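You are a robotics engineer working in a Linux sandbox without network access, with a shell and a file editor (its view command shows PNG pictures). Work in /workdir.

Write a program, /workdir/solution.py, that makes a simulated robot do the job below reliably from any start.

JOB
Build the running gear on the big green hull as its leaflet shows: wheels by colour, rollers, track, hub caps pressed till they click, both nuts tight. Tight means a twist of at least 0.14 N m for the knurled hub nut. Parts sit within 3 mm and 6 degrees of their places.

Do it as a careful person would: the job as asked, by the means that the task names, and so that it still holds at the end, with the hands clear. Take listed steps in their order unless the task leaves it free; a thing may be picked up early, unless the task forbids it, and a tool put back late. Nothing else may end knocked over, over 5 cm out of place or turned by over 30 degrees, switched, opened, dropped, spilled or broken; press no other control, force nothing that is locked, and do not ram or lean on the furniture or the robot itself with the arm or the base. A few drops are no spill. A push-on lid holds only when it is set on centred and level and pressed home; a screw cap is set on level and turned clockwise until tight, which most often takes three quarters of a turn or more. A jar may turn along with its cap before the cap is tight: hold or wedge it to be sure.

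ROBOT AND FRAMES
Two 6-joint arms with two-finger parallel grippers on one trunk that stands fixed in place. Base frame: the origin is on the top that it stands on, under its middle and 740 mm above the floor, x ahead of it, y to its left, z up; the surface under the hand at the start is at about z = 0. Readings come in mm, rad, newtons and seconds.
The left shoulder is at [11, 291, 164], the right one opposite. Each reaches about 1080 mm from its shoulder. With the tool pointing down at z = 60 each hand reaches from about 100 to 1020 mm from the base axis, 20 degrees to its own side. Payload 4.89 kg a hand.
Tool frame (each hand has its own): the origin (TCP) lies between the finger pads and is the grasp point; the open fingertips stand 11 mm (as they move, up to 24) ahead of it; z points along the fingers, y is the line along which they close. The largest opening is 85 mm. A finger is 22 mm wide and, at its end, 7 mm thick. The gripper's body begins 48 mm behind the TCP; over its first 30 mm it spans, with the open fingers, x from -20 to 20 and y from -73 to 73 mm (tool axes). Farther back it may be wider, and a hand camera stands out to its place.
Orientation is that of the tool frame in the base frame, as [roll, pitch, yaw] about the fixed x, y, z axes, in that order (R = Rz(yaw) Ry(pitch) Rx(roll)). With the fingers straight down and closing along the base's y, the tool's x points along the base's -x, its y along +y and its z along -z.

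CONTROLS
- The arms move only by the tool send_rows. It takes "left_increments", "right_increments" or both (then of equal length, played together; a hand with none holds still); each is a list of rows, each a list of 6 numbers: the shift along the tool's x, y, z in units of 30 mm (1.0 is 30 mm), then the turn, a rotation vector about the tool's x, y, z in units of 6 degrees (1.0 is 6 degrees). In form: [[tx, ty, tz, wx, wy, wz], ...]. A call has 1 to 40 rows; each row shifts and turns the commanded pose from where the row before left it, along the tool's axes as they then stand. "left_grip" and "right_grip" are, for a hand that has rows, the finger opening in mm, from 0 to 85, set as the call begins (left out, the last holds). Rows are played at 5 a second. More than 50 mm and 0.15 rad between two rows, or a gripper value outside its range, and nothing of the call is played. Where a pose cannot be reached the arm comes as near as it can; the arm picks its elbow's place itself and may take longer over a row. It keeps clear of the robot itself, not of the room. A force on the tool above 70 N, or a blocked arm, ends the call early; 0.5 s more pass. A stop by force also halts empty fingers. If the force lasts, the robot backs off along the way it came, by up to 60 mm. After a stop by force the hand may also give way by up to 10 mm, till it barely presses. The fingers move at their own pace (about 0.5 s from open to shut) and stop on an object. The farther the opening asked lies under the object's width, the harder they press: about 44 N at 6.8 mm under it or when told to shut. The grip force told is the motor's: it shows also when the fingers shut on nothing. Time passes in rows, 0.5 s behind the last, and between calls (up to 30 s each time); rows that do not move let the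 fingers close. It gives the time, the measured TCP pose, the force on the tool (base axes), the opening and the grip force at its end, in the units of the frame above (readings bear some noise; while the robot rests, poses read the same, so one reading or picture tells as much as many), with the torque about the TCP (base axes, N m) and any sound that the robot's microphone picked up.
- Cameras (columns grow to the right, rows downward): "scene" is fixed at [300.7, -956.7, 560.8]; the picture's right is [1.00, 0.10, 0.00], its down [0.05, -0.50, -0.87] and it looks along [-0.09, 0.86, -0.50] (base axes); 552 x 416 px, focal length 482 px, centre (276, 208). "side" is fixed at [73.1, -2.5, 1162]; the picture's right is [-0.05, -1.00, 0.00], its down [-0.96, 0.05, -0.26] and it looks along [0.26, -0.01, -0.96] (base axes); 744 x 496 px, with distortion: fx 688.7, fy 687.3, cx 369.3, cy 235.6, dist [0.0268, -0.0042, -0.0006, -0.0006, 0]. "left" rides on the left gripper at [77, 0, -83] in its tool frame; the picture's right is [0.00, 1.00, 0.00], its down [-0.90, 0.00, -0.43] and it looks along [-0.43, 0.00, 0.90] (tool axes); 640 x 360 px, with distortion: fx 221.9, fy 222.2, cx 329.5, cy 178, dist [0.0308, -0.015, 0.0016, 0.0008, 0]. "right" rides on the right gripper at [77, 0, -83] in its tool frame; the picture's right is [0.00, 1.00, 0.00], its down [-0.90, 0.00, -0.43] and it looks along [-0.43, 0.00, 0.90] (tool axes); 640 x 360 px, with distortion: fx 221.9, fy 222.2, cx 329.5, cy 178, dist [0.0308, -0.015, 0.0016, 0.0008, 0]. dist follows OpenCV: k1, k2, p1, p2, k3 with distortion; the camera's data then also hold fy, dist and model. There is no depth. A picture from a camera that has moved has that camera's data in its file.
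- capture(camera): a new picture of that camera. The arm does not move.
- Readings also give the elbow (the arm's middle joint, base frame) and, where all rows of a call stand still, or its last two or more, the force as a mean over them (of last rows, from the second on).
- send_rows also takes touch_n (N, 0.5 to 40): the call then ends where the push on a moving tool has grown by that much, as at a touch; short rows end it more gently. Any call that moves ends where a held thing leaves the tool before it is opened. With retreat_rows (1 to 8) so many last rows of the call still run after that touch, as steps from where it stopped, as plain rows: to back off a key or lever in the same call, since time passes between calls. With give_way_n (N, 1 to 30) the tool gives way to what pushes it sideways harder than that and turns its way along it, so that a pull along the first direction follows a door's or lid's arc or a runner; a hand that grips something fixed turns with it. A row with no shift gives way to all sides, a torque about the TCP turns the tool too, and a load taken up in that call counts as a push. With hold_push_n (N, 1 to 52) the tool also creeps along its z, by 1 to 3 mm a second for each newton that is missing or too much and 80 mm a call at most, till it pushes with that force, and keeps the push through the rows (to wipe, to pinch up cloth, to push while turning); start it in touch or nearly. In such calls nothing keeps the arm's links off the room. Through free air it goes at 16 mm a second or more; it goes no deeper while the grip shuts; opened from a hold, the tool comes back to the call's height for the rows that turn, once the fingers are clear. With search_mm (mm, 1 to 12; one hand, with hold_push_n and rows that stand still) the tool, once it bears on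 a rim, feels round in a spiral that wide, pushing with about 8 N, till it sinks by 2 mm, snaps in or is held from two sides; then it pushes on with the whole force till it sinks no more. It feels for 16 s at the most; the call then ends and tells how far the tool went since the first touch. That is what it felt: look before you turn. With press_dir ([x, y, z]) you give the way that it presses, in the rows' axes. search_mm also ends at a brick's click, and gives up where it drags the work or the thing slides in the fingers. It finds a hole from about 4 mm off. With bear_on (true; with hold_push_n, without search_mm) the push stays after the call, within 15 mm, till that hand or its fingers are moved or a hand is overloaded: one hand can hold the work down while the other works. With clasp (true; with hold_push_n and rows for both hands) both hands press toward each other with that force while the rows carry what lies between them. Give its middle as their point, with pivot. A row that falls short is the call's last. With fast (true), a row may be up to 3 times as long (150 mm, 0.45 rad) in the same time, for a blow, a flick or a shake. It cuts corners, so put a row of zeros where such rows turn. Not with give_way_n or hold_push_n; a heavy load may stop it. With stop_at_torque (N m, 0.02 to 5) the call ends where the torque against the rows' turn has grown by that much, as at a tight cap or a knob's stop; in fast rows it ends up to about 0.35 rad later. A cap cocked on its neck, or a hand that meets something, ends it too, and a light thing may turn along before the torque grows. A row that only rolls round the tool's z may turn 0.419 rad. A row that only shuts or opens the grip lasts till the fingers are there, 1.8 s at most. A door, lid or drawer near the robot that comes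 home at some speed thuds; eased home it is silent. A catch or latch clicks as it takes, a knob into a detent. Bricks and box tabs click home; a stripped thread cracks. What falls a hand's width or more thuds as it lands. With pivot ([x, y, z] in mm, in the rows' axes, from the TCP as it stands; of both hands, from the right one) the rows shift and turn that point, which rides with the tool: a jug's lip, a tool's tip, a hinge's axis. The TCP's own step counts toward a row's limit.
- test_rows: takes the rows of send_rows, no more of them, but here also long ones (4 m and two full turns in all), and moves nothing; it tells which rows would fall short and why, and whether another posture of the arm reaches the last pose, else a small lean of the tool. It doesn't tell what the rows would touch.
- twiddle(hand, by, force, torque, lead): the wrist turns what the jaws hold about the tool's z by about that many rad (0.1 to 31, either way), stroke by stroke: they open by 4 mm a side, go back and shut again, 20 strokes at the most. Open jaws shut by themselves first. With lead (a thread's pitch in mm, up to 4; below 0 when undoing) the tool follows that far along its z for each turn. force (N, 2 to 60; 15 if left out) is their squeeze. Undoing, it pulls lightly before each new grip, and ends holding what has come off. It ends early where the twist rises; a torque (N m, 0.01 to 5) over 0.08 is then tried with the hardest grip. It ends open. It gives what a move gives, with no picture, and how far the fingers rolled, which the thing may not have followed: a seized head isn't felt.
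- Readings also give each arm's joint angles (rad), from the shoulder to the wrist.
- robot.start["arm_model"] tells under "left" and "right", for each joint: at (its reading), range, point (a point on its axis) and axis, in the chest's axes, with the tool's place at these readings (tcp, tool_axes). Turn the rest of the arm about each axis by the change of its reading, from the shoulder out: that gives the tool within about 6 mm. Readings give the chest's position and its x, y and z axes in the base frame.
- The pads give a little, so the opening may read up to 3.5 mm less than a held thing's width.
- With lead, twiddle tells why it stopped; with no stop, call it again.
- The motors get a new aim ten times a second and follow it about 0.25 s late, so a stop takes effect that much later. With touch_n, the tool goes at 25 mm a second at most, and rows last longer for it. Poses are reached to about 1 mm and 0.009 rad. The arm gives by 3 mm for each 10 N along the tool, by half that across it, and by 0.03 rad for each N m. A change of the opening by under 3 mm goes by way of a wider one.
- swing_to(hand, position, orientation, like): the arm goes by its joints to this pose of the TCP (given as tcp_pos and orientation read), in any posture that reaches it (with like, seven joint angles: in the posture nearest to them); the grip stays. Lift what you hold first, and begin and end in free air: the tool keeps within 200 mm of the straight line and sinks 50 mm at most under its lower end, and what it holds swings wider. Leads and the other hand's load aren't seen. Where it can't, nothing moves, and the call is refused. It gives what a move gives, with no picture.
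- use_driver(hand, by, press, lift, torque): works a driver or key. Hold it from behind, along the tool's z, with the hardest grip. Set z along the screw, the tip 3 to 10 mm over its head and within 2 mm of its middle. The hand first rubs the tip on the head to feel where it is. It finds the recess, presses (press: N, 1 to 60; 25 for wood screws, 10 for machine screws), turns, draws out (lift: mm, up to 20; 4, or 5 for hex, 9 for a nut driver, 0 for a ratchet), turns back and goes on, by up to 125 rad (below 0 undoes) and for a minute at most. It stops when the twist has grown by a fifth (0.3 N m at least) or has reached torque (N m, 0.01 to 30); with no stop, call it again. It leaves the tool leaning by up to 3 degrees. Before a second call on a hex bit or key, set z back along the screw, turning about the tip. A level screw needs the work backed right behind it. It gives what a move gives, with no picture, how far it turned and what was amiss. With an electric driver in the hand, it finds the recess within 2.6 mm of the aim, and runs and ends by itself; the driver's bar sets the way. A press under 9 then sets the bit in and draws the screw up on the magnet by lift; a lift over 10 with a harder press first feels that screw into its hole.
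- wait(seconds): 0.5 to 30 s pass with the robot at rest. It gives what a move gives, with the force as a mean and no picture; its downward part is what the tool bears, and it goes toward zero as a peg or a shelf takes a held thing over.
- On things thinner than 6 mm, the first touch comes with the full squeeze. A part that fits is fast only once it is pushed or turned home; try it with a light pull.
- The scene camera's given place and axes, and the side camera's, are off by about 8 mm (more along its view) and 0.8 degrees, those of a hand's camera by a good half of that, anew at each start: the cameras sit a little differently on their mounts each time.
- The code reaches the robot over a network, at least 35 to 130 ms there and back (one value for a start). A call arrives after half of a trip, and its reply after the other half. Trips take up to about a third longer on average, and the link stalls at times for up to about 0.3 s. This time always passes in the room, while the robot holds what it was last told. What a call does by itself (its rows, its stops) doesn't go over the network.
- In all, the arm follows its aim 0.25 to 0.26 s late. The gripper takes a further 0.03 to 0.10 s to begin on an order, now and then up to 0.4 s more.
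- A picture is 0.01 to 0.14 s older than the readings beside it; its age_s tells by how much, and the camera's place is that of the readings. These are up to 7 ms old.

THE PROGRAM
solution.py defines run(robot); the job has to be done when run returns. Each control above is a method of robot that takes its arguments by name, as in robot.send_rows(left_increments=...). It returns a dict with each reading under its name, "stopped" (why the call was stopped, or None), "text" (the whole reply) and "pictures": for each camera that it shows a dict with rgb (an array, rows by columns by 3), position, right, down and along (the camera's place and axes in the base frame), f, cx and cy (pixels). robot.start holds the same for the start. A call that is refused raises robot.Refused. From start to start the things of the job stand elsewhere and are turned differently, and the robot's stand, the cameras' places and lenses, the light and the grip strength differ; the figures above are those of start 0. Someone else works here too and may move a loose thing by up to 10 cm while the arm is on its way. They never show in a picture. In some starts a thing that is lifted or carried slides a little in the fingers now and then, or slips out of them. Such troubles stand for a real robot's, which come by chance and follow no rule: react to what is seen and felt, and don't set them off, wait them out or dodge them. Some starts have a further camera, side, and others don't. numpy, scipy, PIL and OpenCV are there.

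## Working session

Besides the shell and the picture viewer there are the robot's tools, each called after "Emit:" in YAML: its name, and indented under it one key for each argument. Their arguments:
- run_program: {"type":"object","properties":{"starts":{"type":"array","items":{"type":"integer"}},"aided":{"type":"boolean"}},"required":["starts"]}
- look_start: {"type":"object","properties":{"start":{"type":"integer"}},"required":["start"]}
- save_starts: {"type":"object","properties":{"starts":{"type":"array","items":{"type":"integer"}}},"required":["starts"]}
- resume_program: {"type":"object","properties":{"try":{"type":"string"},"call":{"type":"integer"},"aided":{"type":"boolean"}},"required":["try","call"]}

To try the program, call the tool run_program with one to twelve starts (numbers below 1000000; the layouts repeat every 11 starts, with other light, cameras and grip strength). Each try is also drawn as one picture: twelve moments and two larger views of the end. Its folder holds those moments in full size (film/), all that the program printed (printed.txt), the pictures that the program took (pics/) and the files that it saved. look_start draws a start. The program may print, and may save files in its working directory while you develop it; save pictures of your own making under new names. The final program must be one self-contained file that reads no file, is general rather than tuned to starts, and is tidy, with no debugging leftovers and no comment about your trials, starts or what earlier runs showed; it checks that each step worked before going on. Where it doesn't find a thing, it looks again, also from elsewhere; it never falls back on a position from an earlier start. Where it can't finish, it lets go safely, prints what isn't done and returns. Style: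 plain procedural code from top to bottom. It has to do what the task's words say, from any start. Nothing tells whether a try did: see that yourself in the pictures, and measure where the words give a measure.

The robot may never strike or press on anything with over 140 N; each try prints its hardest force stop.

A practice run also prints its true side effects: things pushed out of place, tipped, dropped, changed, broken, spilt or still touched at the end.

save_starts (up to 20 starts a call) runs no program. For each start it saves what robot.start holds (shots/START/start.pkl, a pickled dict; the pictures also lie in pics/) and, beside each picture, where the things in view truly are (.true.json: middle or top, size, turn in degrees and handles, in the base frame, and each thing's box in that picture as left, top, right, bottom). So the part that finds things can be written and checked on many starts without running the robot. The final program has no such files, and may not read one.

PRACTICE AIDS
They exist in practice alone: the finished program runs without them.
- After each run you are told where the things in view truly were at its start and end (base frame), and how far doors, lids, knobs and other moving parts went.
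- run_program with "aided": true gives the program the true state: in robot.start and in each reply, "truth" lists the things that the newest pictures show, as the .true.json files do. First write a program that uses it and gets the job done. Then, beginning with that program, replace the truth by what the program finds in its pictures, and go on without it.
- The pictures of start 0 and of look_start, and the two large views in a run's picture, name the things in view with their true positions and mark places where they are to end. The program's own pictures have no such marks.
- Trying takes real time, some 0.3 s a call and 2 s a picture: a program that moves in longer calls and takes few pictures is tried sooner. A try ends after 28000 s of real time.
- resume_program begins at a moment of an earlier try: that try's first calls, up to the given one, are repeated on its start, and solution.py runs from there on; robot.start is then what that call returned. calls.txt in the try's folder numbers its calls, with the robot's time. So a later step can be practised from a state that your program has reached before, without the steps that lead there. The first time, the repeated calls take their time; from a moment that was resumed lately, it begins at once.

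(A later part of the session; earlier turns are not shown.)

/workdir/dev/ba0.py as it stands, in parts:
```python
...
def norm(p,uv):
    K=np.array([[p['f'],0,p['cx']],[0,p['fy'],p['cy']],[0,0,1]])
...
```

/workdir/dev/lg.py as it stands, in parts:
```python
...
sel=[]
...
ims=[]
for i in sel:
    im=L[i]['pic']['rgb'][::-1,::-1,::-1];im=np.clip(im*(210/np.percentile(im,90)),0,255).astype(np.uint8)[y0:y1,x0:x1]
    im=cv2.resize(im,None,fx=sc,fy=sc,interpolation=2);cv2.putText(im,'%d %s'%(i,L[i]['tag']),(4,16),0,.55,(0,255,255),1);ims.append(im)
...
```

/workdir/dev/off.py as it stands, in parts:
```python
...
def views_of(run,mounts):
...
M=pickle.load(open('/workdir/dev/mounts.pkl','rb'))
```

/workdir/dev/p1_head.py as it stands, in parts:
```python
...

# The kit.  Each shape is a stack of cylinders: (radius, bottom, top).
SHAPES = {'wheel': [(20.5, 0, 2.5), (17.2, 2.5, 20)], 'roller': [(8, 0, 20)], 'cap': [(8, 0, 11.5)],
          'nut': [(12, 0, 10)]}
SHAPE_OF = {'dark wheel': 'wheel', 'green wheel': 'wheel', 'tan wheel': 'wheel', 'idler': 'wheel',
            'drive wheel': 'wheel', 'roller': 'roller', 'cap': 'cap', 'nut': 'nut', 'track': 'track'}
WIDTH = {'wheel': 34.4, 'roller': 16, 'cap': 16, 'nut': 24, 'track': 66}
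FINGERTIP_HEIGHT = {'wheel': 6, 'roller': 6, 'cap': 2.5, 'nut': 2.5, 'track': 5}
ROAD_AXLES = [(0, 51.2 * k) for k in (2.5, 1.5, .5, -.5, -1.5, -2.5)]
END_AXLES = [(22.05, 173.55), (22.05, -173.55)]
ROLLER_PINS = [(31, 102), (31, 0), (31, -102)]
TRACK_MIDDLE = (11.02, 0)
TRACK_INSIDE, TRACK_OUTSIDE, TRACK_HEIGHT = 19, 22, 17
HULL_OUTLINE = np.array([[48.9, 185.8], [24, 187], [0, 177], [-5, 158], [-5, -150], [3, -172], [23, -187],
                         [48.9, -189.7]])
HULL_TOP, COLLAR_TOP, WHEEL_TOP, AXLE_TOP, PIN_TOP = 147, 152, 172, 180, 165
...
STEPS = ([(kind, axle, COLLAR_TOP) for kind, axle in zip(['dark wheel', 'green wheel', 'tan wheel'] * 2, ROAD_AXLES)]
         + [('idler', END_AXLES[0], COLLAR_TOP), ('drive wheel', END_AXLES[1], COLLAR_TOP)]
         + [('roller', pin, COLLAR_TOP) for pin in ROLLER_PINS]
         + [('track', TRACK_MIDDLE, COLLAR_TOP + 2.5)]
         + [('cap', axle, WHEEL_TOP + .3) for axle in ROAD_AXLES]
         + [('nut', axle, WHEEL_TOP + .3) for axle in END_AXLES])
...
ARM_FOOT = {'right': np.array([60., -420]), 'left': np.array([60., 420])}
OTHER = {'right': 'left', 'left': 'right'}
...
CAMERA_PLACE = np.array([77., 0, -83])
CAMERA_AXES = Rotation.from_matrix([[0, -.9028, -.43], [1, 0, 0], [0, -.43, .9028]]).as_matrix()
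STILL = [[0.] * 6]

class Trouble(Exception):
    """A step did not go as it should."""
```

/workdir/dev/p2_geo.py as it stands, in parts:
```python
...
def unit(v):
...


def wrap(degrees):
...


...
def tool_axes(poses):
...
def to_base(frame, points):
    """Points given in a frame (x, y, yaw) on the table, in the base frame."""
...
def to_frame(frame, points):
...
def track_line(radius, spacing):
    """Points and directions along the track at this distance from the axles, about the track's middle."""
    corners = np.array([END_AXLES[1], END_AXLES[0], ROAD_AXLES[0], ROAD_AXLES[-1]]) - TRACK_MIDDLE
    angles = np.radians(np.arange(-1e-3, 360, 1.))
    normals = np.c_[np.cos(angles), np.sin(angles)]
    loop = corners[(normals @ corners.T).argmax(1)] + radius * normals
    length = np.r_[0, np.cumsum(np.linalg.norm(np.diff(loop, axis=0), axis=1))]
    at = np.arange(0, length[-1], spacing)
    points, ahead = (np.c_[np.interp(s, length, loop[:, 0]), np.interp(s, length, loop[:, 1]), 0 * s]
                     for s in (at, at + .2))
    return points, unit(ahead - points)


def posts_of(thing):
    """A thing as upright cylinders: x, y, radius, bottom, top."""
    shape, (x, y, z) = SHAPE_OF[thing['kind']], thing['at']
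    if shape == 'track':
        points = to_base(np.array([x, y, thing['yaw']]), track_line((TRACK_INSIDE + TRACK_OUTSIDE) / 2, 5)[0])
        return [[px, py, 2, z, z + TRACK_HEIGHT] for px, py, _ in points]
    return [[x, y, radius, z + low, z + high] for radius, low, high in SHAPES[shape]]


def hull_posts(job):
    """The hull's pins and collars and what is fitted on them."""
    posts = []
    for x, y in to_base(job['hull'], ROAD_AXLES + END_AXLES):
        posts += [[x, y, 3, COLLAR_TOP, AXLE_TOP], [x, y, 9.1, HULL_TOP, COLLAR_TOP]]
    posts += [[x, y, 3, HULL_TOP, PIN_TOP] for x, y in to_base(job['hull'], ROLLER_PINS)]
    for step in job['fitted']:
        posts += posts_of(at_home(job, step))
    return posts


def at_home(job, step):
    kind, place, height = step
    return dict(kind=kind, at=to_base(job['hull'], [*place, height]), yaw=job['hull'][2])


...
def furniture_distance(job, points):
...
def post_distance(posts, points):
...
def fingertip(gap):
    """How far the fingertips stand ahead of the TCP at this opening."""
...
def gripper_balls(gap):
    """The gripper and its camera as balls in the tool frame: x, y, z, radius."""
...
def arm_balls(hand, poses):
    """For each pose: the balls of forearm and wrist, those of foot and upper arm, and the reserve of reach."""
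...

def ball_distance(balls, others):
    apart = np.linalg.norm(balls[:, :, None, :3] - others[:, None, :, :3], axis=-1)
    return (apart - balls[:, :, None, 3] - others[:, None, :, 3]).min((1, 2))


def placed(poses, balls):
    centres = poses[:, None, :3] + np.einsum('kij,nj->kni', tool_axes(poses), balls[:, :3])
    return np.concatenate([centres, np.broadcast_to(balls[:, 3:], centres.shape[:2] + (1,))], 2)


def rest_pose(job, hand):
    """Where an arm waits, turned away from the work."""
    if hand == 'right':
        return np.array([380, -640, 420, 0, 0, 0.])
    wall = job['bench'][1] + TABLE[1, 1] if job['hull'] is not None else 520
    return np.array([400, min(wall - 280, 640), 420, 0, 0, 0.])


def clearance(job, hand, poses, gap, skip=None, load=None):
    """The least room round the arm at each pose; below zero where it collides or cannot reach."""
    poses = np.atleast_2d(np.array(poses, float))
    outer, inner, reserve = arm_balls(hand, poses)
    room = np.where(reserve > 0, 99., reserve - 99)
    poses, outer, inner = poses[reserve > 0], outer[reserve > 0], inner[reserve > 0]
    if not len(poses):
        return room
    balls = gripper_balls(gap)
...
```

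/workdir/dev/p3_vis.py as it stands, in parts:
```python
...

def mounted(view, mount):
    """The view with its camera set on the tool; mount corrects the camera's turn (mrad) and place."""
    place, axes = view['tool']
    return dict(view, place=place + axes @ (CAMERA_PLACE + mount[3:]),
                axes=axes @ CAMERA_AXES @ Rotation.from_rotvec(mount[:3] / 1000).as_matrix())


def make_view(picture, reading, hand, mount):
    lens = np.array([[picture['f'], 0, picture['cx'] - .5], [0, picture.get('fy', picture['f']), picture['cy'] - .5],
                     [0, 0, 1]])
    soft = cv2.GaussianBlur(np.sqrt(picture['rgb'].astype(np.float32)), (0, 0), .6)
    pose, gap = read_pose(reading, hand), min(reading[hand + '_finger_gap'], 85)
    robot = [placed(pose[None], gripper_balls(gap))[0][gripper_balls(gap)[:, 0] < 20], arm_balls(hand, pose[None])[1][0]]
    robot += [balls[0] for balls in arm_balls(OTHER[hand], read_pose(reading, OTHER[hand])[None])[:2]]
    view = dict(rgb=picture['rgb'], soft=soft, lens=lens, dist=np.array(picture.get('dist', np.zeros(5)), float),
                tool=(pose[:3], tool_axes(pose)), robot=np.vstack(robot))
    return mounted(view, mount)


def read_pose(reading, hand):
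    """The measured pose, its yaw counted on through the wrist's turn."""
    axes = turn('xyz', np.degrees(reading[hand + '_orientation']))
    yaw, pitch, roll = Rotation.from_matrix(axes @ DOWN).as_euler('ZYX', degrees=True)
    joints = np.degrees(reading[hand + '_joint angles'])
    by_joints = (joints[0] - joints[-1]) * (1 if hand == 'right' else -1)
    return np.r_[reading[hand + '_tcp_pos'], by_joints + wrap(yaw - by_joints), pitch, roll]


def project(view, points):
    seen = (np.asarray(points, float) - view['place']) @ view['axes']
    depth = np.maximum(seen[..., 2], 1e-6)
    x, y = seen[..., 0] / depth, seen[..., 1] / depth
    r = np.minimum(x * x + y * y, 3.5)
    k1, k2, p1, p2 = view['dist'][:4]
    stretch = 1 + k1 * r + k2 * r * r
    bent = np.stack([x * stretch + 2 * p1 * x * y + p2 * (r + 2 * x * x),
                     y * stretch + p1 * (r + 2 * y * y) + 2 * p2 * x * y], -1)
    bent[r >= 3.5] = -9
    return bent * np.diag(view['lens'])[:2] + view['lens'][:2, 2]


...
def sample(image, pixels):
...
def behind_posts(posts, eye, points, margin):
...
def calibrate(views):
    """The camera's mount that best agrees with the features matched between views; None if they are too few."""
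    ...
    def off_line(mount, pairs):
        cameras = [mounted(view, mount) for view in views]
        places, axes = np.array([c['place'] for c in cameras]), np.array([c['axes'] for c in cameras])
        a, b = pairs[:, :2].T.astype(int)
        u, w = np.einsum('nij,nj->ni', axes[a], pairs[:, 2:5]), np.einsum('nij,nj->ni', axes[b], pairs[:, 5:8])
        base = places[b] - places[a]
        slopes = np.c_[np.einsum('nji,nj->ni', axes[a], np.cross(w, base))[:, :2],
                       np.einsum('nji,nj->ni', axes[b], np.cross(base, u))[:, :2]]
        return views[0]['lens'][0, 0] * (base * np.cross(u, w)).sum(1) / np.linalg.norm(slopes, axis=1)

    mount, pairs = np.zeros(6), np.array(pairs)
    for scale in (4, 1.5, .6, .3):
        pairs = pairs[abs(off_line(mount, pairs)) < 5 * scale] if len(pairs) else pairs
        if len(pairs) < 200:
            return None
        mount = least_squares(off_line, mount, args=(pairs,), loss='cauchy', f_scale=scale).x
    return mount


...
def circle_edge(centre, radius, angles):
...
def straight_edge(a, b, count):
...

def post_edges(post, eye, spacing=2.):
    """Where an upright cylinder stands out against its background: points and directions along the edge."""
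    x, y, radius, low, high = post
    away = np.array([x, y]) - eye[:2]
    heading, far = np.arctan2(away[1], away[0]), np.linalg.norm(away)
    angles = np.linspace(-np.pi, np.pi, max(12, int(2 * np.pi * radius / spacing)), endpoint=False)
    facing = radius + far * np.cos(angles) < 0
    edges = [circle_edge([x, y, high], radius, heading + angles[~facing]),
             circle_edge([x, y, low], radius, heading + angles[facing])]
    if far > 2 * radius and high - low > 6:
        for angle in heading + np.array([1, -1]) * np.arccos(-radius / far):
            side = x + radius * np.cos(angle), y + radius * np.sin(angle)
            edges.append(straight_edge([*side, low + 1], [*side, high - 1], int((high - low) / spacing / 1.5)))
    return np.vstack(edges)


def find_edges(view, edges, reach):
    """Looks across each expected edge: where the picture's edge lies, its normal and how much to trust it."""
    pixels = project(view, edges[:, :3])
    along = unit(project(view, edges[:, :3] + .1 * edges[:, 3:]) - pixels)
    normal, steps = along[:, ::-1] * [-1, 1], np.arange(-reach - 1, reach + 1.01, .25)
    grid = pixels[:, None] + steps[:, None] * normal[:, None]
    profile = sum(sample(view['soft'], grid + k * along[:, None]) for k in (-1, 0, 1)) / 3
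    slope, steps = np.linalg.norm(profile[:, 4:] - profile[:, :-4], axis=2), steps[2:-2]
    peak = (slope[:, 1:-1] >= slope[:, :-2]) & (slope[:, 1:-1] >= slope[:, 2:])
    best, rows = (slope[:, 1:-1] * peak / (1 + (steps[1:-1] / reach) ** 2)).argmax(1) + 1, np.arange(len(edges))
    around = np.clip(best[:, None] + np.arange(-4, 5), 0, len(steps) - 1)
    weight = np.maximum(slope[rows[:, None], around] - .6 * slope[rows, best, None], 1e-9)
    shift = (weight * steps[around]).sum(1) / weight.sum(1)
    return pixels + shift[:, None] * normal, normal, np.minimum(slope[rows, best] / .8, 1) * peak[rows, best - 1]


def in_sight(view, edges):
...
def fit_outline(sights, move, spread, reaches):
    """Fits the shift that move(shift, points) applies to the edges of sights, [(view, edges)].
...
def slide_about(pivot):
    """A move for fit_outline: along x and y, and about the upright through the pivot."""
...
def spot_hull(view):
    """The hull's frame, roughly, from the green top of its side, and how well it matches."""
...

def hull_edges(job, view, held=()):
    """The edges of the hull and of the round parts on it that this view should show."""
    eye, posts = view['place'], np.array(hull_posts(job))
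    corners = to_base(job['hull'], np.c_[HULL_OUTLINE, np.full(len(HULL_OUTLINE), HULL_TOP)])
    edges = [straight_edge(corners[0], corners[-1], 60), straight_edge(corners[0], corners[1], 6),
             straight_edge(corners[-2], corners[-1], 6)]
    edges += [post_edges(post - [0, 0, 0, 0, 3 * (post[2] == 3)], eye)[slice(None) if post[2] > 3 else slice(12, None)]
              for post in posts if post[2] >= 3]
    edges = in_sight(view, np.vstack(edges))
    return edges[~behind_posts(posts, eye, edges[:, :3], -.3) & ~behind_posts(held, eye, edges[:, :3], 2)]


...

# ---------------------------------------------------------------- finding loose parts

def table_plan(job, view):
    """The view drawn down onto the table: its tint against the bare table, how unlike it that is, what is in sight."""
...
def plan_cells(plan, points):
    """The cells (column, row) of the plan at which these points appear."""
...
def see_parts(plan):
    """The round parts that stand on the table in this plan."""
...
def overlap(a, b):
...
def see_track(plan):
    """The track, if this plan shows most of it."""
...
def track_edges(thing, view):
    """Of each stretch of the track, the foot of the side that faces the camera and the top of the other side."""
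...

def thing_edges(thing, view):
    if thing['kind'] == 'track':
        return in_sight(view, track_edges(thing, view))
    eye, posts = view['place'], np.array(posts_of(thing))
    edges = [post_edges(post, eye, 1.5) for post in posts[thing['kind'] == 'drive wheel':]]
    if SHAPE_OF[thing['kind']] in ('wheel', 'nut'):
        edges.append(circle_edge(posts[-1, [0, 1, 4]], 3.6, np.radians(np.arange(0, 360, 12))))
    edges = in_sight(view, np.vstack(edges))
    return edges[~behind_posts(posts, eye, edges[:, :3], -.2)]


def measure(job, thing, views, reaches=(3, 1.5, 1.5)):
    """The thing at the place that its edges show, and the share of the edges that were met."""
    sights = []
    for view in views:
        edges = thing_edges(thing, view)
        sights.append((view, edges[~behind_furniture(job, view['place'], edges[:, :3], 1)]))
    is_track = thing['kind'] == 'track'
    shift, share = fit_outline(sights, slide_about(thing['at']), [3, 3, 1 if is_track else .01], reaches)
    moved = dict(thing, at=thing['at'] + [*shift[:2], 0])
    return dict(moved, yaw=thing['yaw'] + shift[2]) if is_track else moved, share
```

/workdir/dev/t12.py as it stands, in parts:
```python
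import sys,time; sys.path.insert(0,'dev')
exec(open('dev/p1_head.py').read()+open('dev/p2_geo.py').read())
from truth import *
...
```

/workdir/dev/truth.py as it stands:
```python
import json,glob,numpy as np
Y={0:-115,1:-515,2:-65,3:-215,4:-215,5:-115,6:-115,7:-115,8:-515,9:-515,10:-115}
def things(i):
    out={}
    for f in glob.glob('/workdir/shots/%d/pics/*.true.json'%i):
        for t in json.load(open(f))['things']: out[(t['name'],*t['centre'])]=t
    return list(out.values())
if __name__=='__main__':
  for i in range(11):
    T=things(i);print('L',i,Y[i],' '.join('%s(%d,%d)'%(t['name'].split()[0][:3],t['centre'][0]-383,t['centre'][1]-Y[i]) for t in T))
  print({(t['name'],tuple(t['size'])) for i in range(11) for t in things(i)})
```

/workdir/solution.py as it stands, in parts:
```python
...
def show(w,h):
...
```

View /workdir/v/a.png

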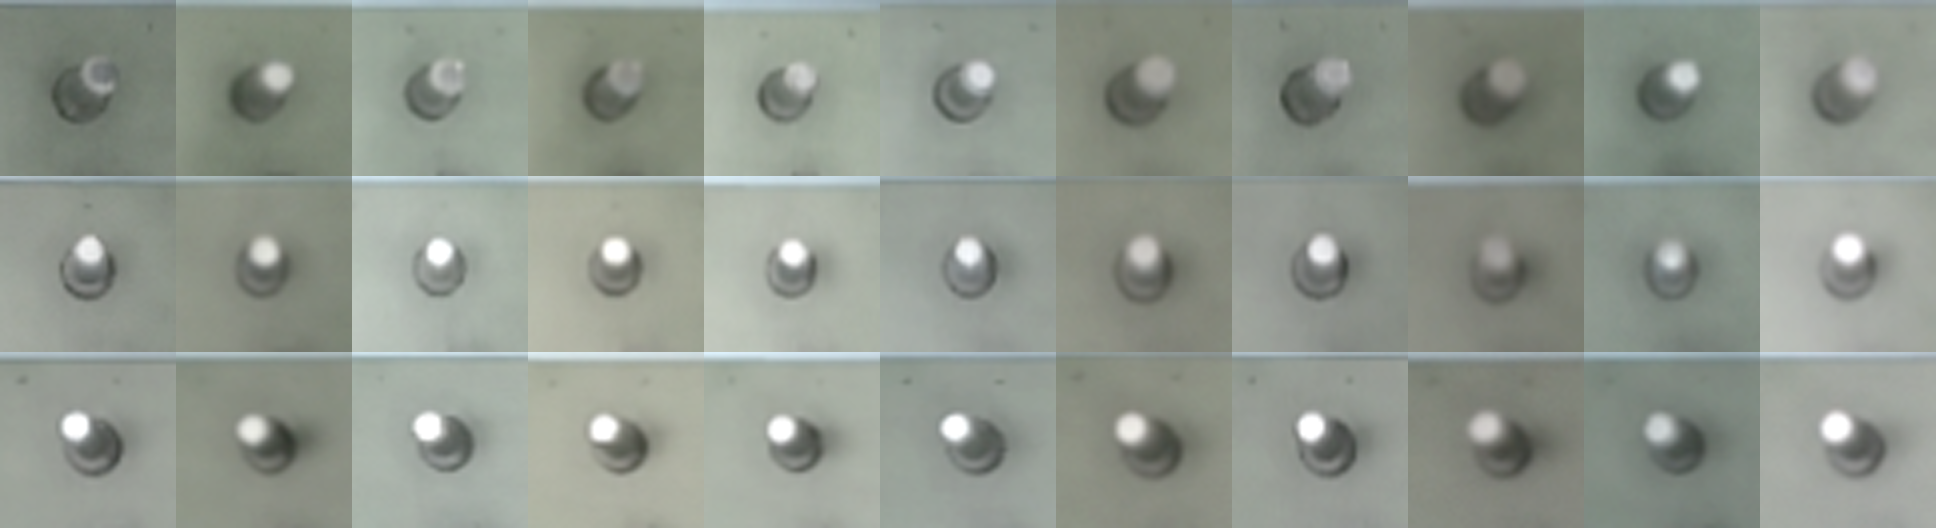

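```bash
cd /workdir && cat > dev/t19.py <<'E'
exec(open('dev/off.py').read())
cv2.setNumThreads(1)
V=[]
for i in range(11):
    for v in views_of('runs/005_start%d'%i,M[i][1])[2:12]:
        o=np.array([383,Y[i],0.]);v['place']=v['place']-o;v['robot']=v['robot']-np.r_[o,0];V.append(v)
def ringfit(c,r,sel,spread=(3,3,3,3),lo=0,hi=360):
    c=np.array(c,float);S=[]
    for v in V:
        d=c[:2]-v['place'][:2];h=np.arctan2(d[1],d[0])
        if sel(v,np.linalg.norm(d)): S.append((v,in_sight(v,circle_edge(c,r,h+np.radians(np.linspace(lo,hi,16,endpoint=False)+(hi-lo)/32)))))
    mv=lambda s,p:c+s[:3]+(p-c)*(1+s[3]/r)
    sh,s=fit_outline(S,mv,spread,(2,1.2,1.2));return np.r_[c+sh[:3],r+sh[3],s,len(S)]
for x,y in ROAD_AXLES+END_AXLES+ROLLER_PINS:
    pin=x==31
    print(ringfit((x,y,165 if pin else 180),2.6,lambda v,d:d<140),'|',ringfit((x,y,150 if pin else 151),5 if pin else 9,lambda v,d:d<140,lo=60,hi=300),'|',ringfit((x,y,149 if pin else 149),5 if pin else 9,lambda v,d:d<140,lo=110,hi=250))
ims=[]
for k in (7,8,9,18,28):
    v=V[k];job=dict(hull=np.zeros(3),fitted=[]);a=cv2.resize(np.uint8(255*(v['rgb'][:,:,::-1]/255.)**.7),None,fx=4,fy=4,interpolation=2)
    for u in project(v,hull_edges(job,v)[:,:3]): cv2.circle(a,tuple(np.int32((u+.5)*4)),1,(0,0,255),-1)
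    u=project(v,np.array([[15,v['place'][1]*.8,160]]))[0]*4
    ims.append(cv2.getRectSubPix(a,(1900,520),tuple(map(float,u)))[::-1,::-1])
cv2.imwrite('v/a.png',np.vstack(ims[:3]))
E
time python3 dev/t19.py
```

```text
[  0.12 127.99 179.84   2.16   0.76  66.  ] | [  0.25 128.07 151.46   9.06   0.73  66.  ] | [ -0.04 127.94 149.19   9.32   0.74  66.  ]
[  0.03  76.79 179.64   2.12   0.71  88.  ] | [  0.1   76.85 149.09   9.25   0.82  88.  ] | [ -0.08  76.82 148.59   9.17   0.8   88.  ]
[  0.06  25.57 179.32   2.2    0.84  88.  ] | [  0.08  25.64 149.06   9.27   0.83  88.  ] | [  0.01  25.61 148.8    9.23   0.82  88.  ]
[ -0.01 -25.62 179.47   2.13   0.75  88.  ] | [  0.   -25.56 148.9    9.31   0.82  88.  ] | [ -0.14 -25.57 148.54   9.22   0.77  88.  ]
[ -0.   -76.79 179.41   2.18   0.82  88.  ] | [  0.17 -76.8  149.     9.21   0.79  88.  ] | [  0.07 -76.82 148.19   9.03   0.77  88.  ]
[  -0.02 -127.95  179.6     2.22    0.79   66.  ] | [   0.16 -128.15  151.91    9.      0.77   66.  ] | [   0.04 -128.1   148.7     9.14    0.77   66.  ]
[ 22.09 173.53 179.57   2.09   0.97  33.  ] | [ 22.09 173.54 149.48   9.35   1.    33.  ] | [ 22.04 173.48 148.74   9.19   1.    33.  ]
[  21.82 -172.97  182.12    2.12    0.83   33.  ] | [  21.9  -173.45  150.51    9.36    0.91   33.  ] | [  21.82 -173.21  150.36    9.15    0.99   33.  ]
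[ 31.15 102.11 165.23   2.27   0.72  66.  ] | [ 30.95 102.02 148.84   5.07   0.97  66.  ] | [ 30.92 102.04 148.28   4.91   0.99  66.  ]
[ 31.18  -0.08 164.6    2.4    0.84 102.  ] | [ 30.94   0.04 148.76   5.08   0.98 102.  ] | [ 30.87   0.02 148.59   4.99   0.99 102.  ]
[  31.06 -102.08  165.66    2.26    0.82   66.  ] | [  30.86 -101.96  149.08    5.12    0.96   66.  ] | [  30.84 -102.    148.91    5.09    0.99   66.  ]
real	1m12.710s
user	1m11.635s
sys	0m1.002s
```

View /workdir/v/a.png

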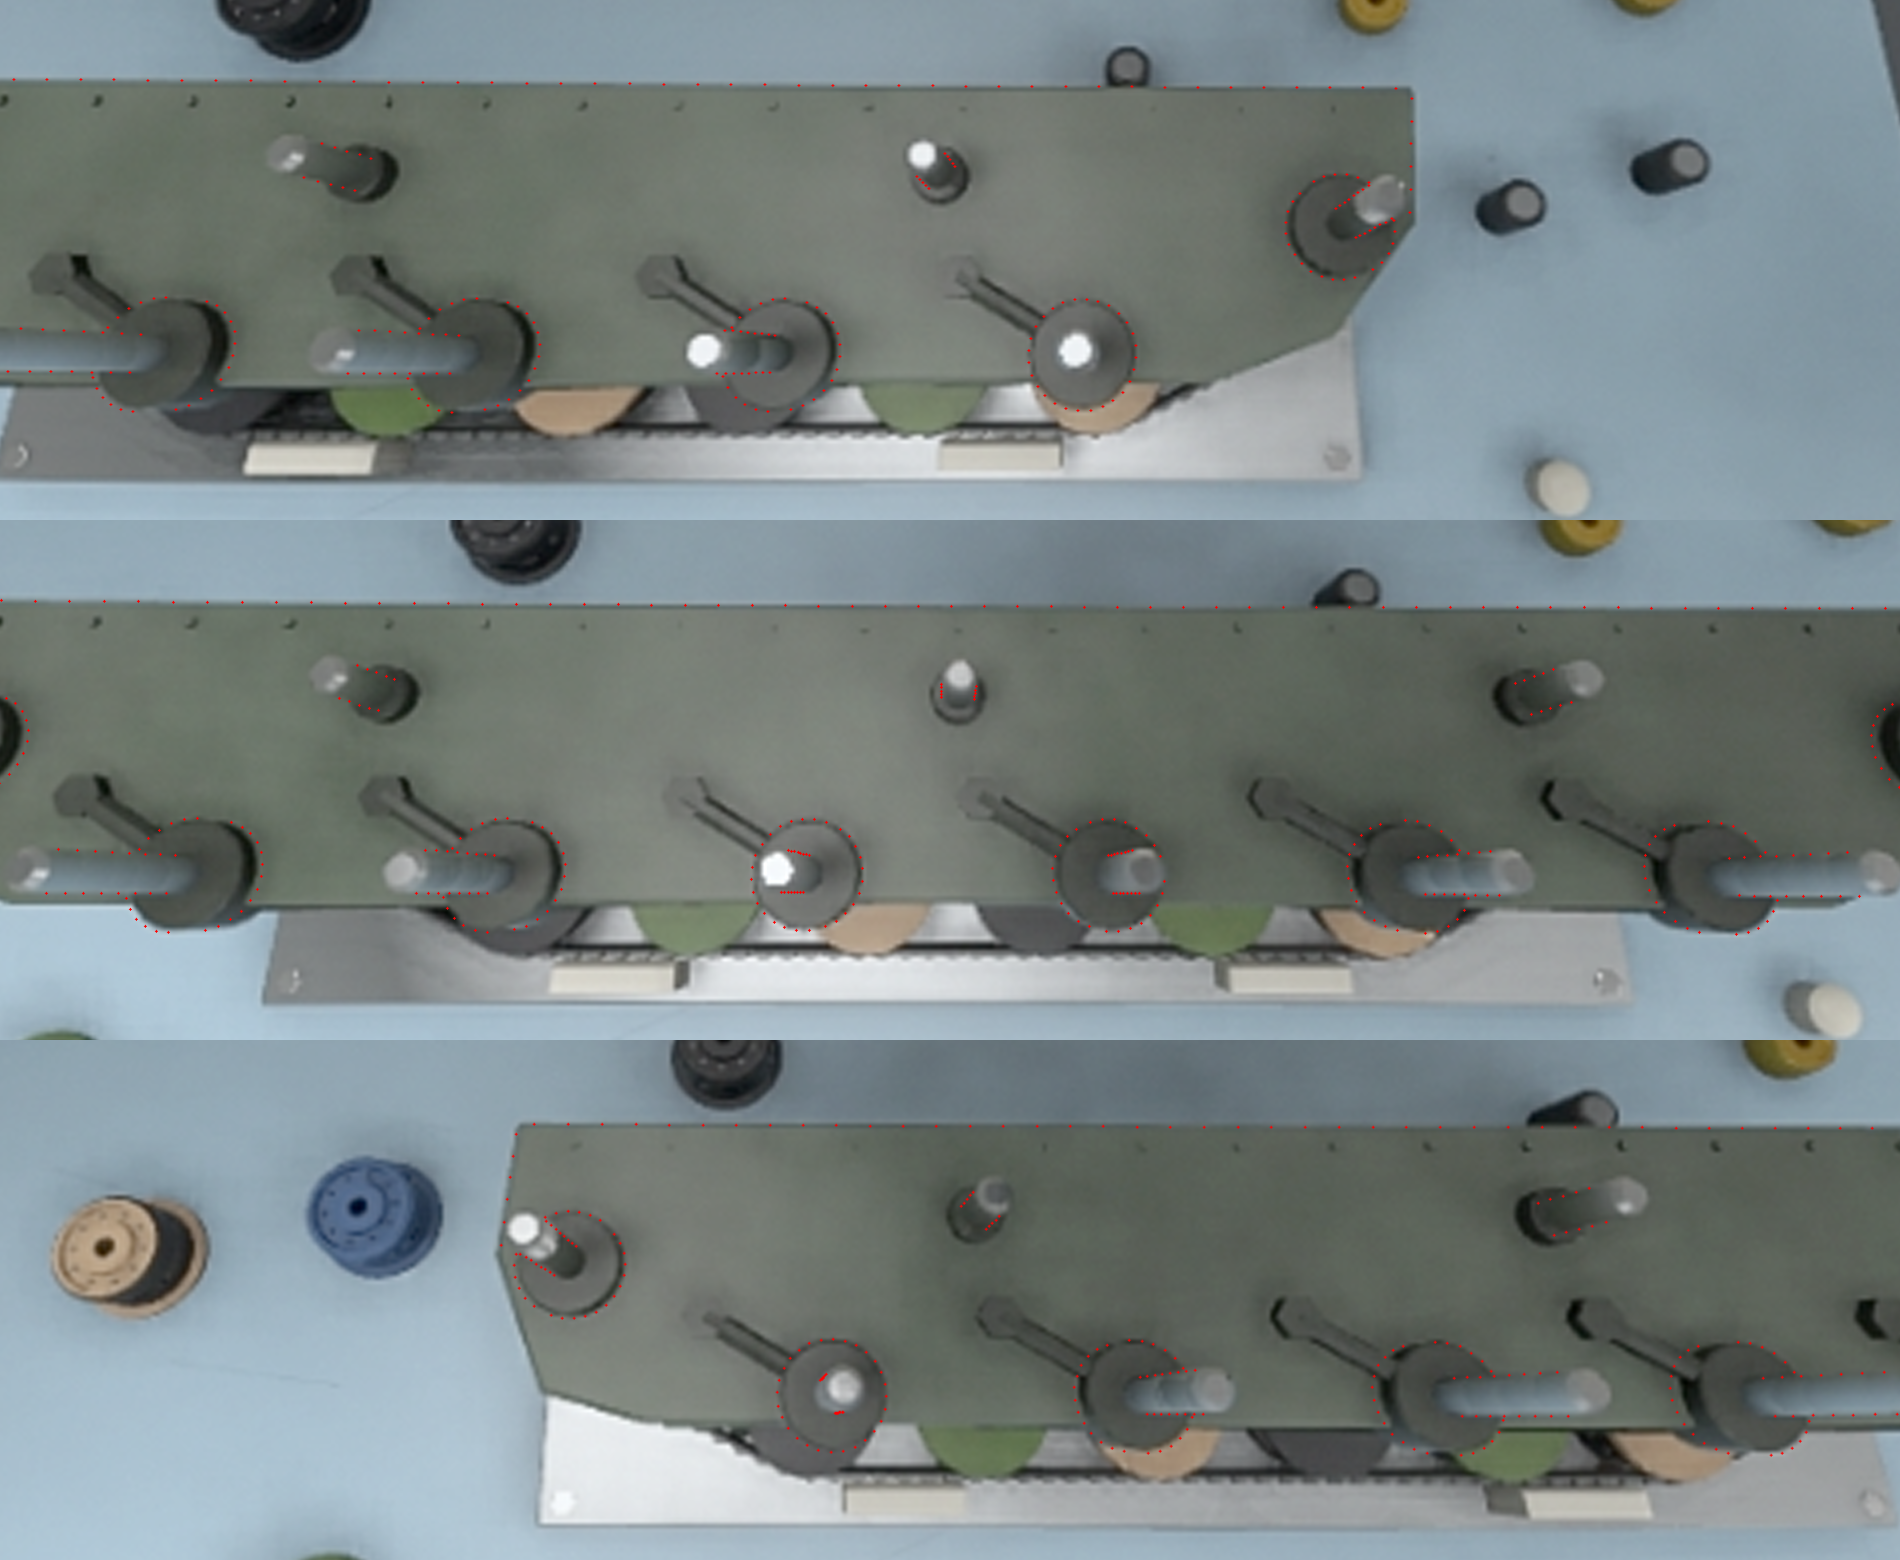

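```bash
cd /workdir && python3 - <<'E'
import re
def sub(f,a,b,n=1):
    s=open(f).read();assert s.count(a)>=1,(f,a);open(f,'w').write(s.replace(a,b))
def cut(f,start,end,new):
    s=open(f).read();i=s.index(start);j=s.index(end,i) if end else len(s);open(f,'w').write(s[:i]+new+s[j:])
h='dev/p1_head.py';g='dev/p2_geo.py';v='dev/p3_vis.py'
cut(h,"# The kit.","SHAPE_OF",'''# The kit.  Each shape is a stack of cylinders: (radius, bottom, top).
SHAPES = {'wheel': [(20.3, 0, 1.2), (17.2, 1.2, 17.5)], 'roller': [(8, 0, 19)], 'cap': [(8, 0, 10.5)],
          'nut': [(12, 0, 10)]}
# The rims that a camera sees of each shape: (radius, height, side); side 1 is the far half, -1 the near one, 0 both.
RIMS = {'wheel': [(20.3, .4, 0), (15.9, 18.5, 1), (3.3, 20, 0)], 'roller': [(8, 0, -1), (7.3, 19, 1), (5.5, 20, 0)],
        'cap': [(8, 0, -1), (8, 9.8, 1)], 'nut': [(11.9, 0, -1), (11.8, 9.8, 1), (3.6, 10, 0)],
        'axle': [(9.2, 148.5, -1), (9.1, 152, 1), (2.2, 179.7, 0)], 'pin': [(5, 148.5, -1), (5, 152, 1), (2.2, 165, 0)]}
''')
sub(h,"END_AXLES = [(22.05, 173.55), (22.05, -173.55)]","END_AXLES = [(22, 173.5), (22, -173.5)]")
sub(h,"TRACK_MIDDLE = (11.02, 0)","TRACK_MIDDLE = (11, 0)")
sub(h,"COLLAR_TOP + 2.5)]","COLLAR_TOP + 1.5)]")
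cut(g,"def hull_posts","def at_home",'''def hull_posts(job):
    """The hull's pins and collars and what is fitted on them."""
    posts = []
    for places, collar, top in ((ROAD_AXLES + END_AXLES, 9, AXLE_TOP), (ROLLER_PINS, 5, PIN_TOP)):
        for x, y in to_base(job['hull'], places):
            posts += [[x, y, 2.5, COLLAR_TOP, top - .5], [x, y, collar, HULL_TOP, COLLAR_TOP]]
    for step in job['fitted']:
        posts += posts_of(at_home(job, step))
    return posts


''')
cut(g,"def clearance",None,'''def load_balls(held):
    """A held thing as balls in the tool frame."""
    posts = np.array(posts_of(dict(kind=held['kind'], at=np.zeros(3), yaw=0)))
    posts = posts[::4] + [0, 0, 7, 0, 0] if held['kind'] == 'track' else posts[-1:]
    centres = np.c_[posts[:, :2], np.maximum(posts[:, 2], posts[:, 4] / 2)]
    return np.c_[(centres - held['pose'][:3]) @ tool_axes(held['pose']), posts[:, 2]]


def clearance(job, hand, poses, gap, skip=None, held=None):
    """The least room round the arm and what it holds at each pose; below zero where it collides or cannot reach."""
    poses = np.atleast_2d(np.array(poses, float))
    outer, inner, reserve = arm_balls(hand, poses)
    room = np.where(reserve > 0, 99., reserve - 99)
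    poses, outer, inner = poses[reserve > 0], outer[reserve > 0], inner[reserve > 0]
    if not len(poses):
        return room
    gripper = placed(poses, gripper_balls(gap))
    bulk = np.concatenate([gripper[:, gripper[0, :, 3] >= 8], outer], 1)
    least = (bulk[..., 2] - bulk[..., 3]).min(1)
    if held:
        gripper = np.concatenate([gripper, placed(poses, load_balls(held))], 1)
    moving = np.concatenate([gripper, outer], 1)
    least = np.minimum(least, (furniture_distance(job, moving[..., :3]) - moving[..., 3]).min(1))
    least = np.minimum(least, ball_distance(moving[:, :-12], inner) - 10)
    other = read_pose(job['now'], OTHER[hand]) if hand == job['hand'] else rest_pose(job, OTHER[hand])
    other = np.concatenate([placed(other[None], gripper_balls(85)), *arm_balls(OTHER[hand], other[None])[:2]], 1)
    least = np.minimum(least, ball_distance(moving, other) - 20)
    loose = [post for thing in job['loose'] if thing is not skip for post in posts_of(thing)]
    for posts in (loose, hull_posts(job) if job['hull'] is not None else []):
        posts = np.reshape(posts, (-1, 5))
        low = gripper[..., 2] - gripper[..., 3] < posts[:, 4].max(initial=-99) + 30
        posts = posts[within_reach(posts[:, :2], gripper[low][:, :2], 70)]
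        if len(posts):
            apart = np.full(low.shape, 99.)
            apart[low] = post_distance(posts, gripper[low][:, :3]) - gripper[low][:, 3]
            least = np.minimum(least, apart.min(1))
    room[reserve > 0] = np.minimum(least, 99)
    return room


''')
cut(g,"def ball_distance","def placed",'''def within_reach(points, others, reach):
    """Which points lie this near the box round the others."""
    low, high = others.min(0, initial=np.inf) - reach, others.max(0, initial=-np.inf) + reach
    return ((points > low) & (points < high)).all(-1)


def ball_distance(balls, others):
    """For each pose, the least distance between two sets of balls."""
    a, b = balls[..., :3], others[..., :3]
    square = (a * a).sum(2)[:, :, None] + (b * b).sum(2)[:, None] - 2 * a @ b.transpose(0, 2, 1)
    return (np.sqrt(abs(square)) - balls[:, :, None, 3] - others[:, None, :, 3]).min((1, 2))


''')
s=open(v).read();i=s.index("def read_pose");j=s.index("def project");rp=s[i:j];open(v,'w').write(s[:i]+s[j:])
sub(g,"def rest_pose",rp+"def rest_pose")
sub(g,"[380, -640, 420, 0, 0, 0.]","[330, -720, 420, 0, 0, 0.]")
cut(v,"def mounted","def project",'''def mounted(view, mount):
    """The view with its camera set on the tool; mount corrects the camera's turn (mrad) and place."""
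    axes, fingers = tool_axes(view['pose']), gripper_balls(view['gap'])
    return dict(view, mount=mount, place=view['pose'][:3] + axes @ (CAMERA_PLACE + mount[3:]),
                axes=axes @ CAMERA_AXES @ Rotation.from_rotvec(mount[:3] / 1000).as_matrix(),
                robot=np.vstack([placed(view['pose'][None], fingers[fingers[:, 0] < 20])[0], *view['arms']]))


def make_view(picture, reading, hand, mount):
    lens = np.array([[picture['f'], 0, picture['cx'] - .5], [0, picture.get('fy', picture['f']), picture['cy'] - .5],
                     [0, 0, 1]])
    pose, other = read_pose(reading, hand), read_pose(reading, OTHER[hand])
    arms = [arm_balls(hand, pose[None])[1][0], *(balls[0] for balls in arm_balls(OTHER[hand], other[None])[:2])]
    return mounted(dict(rgb=picture['rgb'], soft=cv2.GaussianBlur(np.sqrt(np.float32(picture['rgb'])), (0, 0), .6),
                        lens=lens, dist=np.array(picture.get('dist', np.zeros(5)), float), pose=pose, arms=arms,
                        gap=min(reading[hand + '_finger_gap'], 85)), mount)


''')
cut(v,"        cameras = [mounted(view, mount) for view in views]","        a, b = pairs[:, :2]",'''        places = poses[:, :3] + tool_axes(poses) @ (CAMERA_PLACE + mount[3:])
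        axes = tool_axes(poses) @ CAMERA_AXES @ Rotation.from_rotvec(mount[:3] / 1000).as_matrix()
''')
sub(v,"mount, pairs = np.zeros(6), np.array(pairs)","mount, pairs, poses = np.zeros(6), np.array(pairs), np.array([view['pose'] for view in views])")
cut(v,"def post_edges","def find_edges",'''def round_edges(shape, at, eye):
    """Points and directions along the rims and flanks that an upright round thing shows from the eye."""
    away = at[:2] - eye[:2]
    heading, far, edges = np.arctan2(away[1], away[0]), np.linalg.norm(away), []
    for radius, height, side in RIMS[shape]:
        angles = np.linspace(0, 2 * np.pi, int(8 + 3 * radius), endpoint=False)
        shown = side * (radius + far * np.cos(angles)) >= 0
        edges.append(circle_edge(at + [0, 0, height], radius, heading + angles[shown]))
    if shape in SHAPES and far > 40:
        radius, low, high = SHAPES[shape][-1]
        for angle in heading + np.array([1, -1]) * np.arccos(-radius / far):
            foot = at + radius * np.array([np.cos(angle), np.sin(angle), 0])
            edges.append(straight_edge(foot + [0, 0, low + 1], foot + [0, 0, high - 2], int(high / 2.5)))
    return np.vstack(edges)


''')
cut(v,"def hull_edges","# ---------------------------------------------------------------- finding loose",'''def hull_edges(job, view):
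    """The edges of the hull and of the round parts on it that this view should show."""
    eye = view['place']
    corners = to_base(job['hull'], np.c_[HULL_OUTLINE, np.full(len(HULL_OUTLINE), HULL_TOP)])
    edges = [straight_edge(corners[0], corners[-1], 80), straight_edge(corners[0], corners[1], 8),
             straight_edge(corners[-2], corners[-1], 8)]
    for shape, places in (('axle', ROAD_AXLES + END_AXLES), ('pin', ROLLER_PINS)):
        edges += [round_edges(shape, to_base(job['hull'], [*place, 0]), eye) for place in places]
    edges += [thing_edges(at_home(job, step), view) for step in job['fitted'] if step[0] != 'track']
    edges = in_sight(view, np.vstack(edges))
    return edges[~behind_posts(hull_posts(job), eye, edges[:, :3], -.5)]


def fit_hull(job, views, reaches):
    """The hull's frame as these views show it, and the share of its edges that they confirm."""
    sights = [(view, hull_edges(job, view)) for view in views]
    shift, share = fit_outline(sights, slide_about(job['hull']), [2, 2, .5], reaches)
    return job['hull'] + shift, share


''')
cut(v,"def thing_edges","def measure",'''def thing_edges(thing, view):
    if thing['kind'] == 'track':
        return in_sight(view, track_edges(thing, view))
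    edges = in_sight(view, round_edges(SHAPE_OF[thing['kind']], thing['at'], view['place']))
    if thing['kind'] == 'drive wheel':
        edges = edges[edges[:, 2] > thing['at'][2] + 1]
    return edges[~behind_posts(posts_of(thing)[-1], view['place'], edges[:, :3], -.5)]


''')
open(v,'a').write('''

def fit_held(held, view, spread, reaches):
    """The tool's pose in the held thing's frame as the view shows it, and the share of the edges that were met."""
    pose = held['pose']
    view = mounted(dict(view, pose=pose, arms=[]), view['mount'])

    def move(shift, points):
        return (points - pose[:3] - shift[:3]) @ tool_axes(pose + shift) @ tool_axes(pose).T + pose[:3]

    edges = thing_edges(dict(kind=held['kind'], at=np.zeros(3), yaw=0), view)
    shift, share = fit_outline([(view, edges)], move, spread, reaches)
    return pose + shift, share


''')
E
cat > dev/p4_move.py <<'E'
# ---------------------------------------------------------------- moving

def act(job, control, **arguments):
    """Calls a control of the robot and keeps what it reads and hears."""
    job['now'] = getattr(job['robot'], control)(**arguments)
    job['heard'] += str(job['now'].get('heard') or '')
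    return job['now']


def pose_now(job):
    return read_pose(job['now'], job['hand'])


def gap_now(job):
    return min(job['now'][job['hand'] + '_finger_gap'], 85)


def raised(pose, height):
    return pose + [0, 0, height, 0, 0, 0]


def poses_along(hand, corners, stride):
    """Poses from corner to corner; the long legs swing round the arm's foot."""
    poses = [corners[0]]
    for a, b in zip(corners, corners[1:]):
        ends = [complex(*(corner[:2] - ARM_FOOT[hand])) for corner in (a, b)]
        radius, angle, long = np.abs(ends), np.angle(ends), np.linalg.norm(b[:2] - a[:2]) > 200
        across = np.hypot(np.ptp(radius), radius.max() * np.ptp(angle)) if long else np.linalg.norm(b[:2] - a[:2])
        count = max(np.hypot(across, b[2] - a[2]) / stride, abs(b[3:] - a[3:]).sum() / min(7.5, stride / 2), 1)
        count = int(np.ceil(count)) + 1
        leg = np.linspace(a, b, count)
        if long:
            arc = np.linspace(*radius, count) * np.exp(1j * np.linspace(*angle, count))
            leg[:, :2] = ARM_FOOT[hand] + np.c_[arc.real, arc.imag]
        poses += list(leg[1:])
    return np.array(poses)


def rows_along(poses):
    axes = tool_axes(poses)
    shifts = np.einsum('kji,kj->ki', axes[:-1], np.diff(poses[:, :3], axis=0)) / 30
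    turns = Rotation.from_matrix(axes[:-1].transpose(0, 2, 1) @ axes[1:]).as_rotvec(degrees=True) / 6
    return np.c_[shifts, turns].tolist()


def play(job, rows, grip=None, **options):
    """Plays the rows on the working hand.  Returns why they were stopped, or None."""
    if grip is not None:
        options[job['hand'] + '_grip'] = float(np.clip(grip, 0, 85))
    for first in range(0, len(rows), 40):
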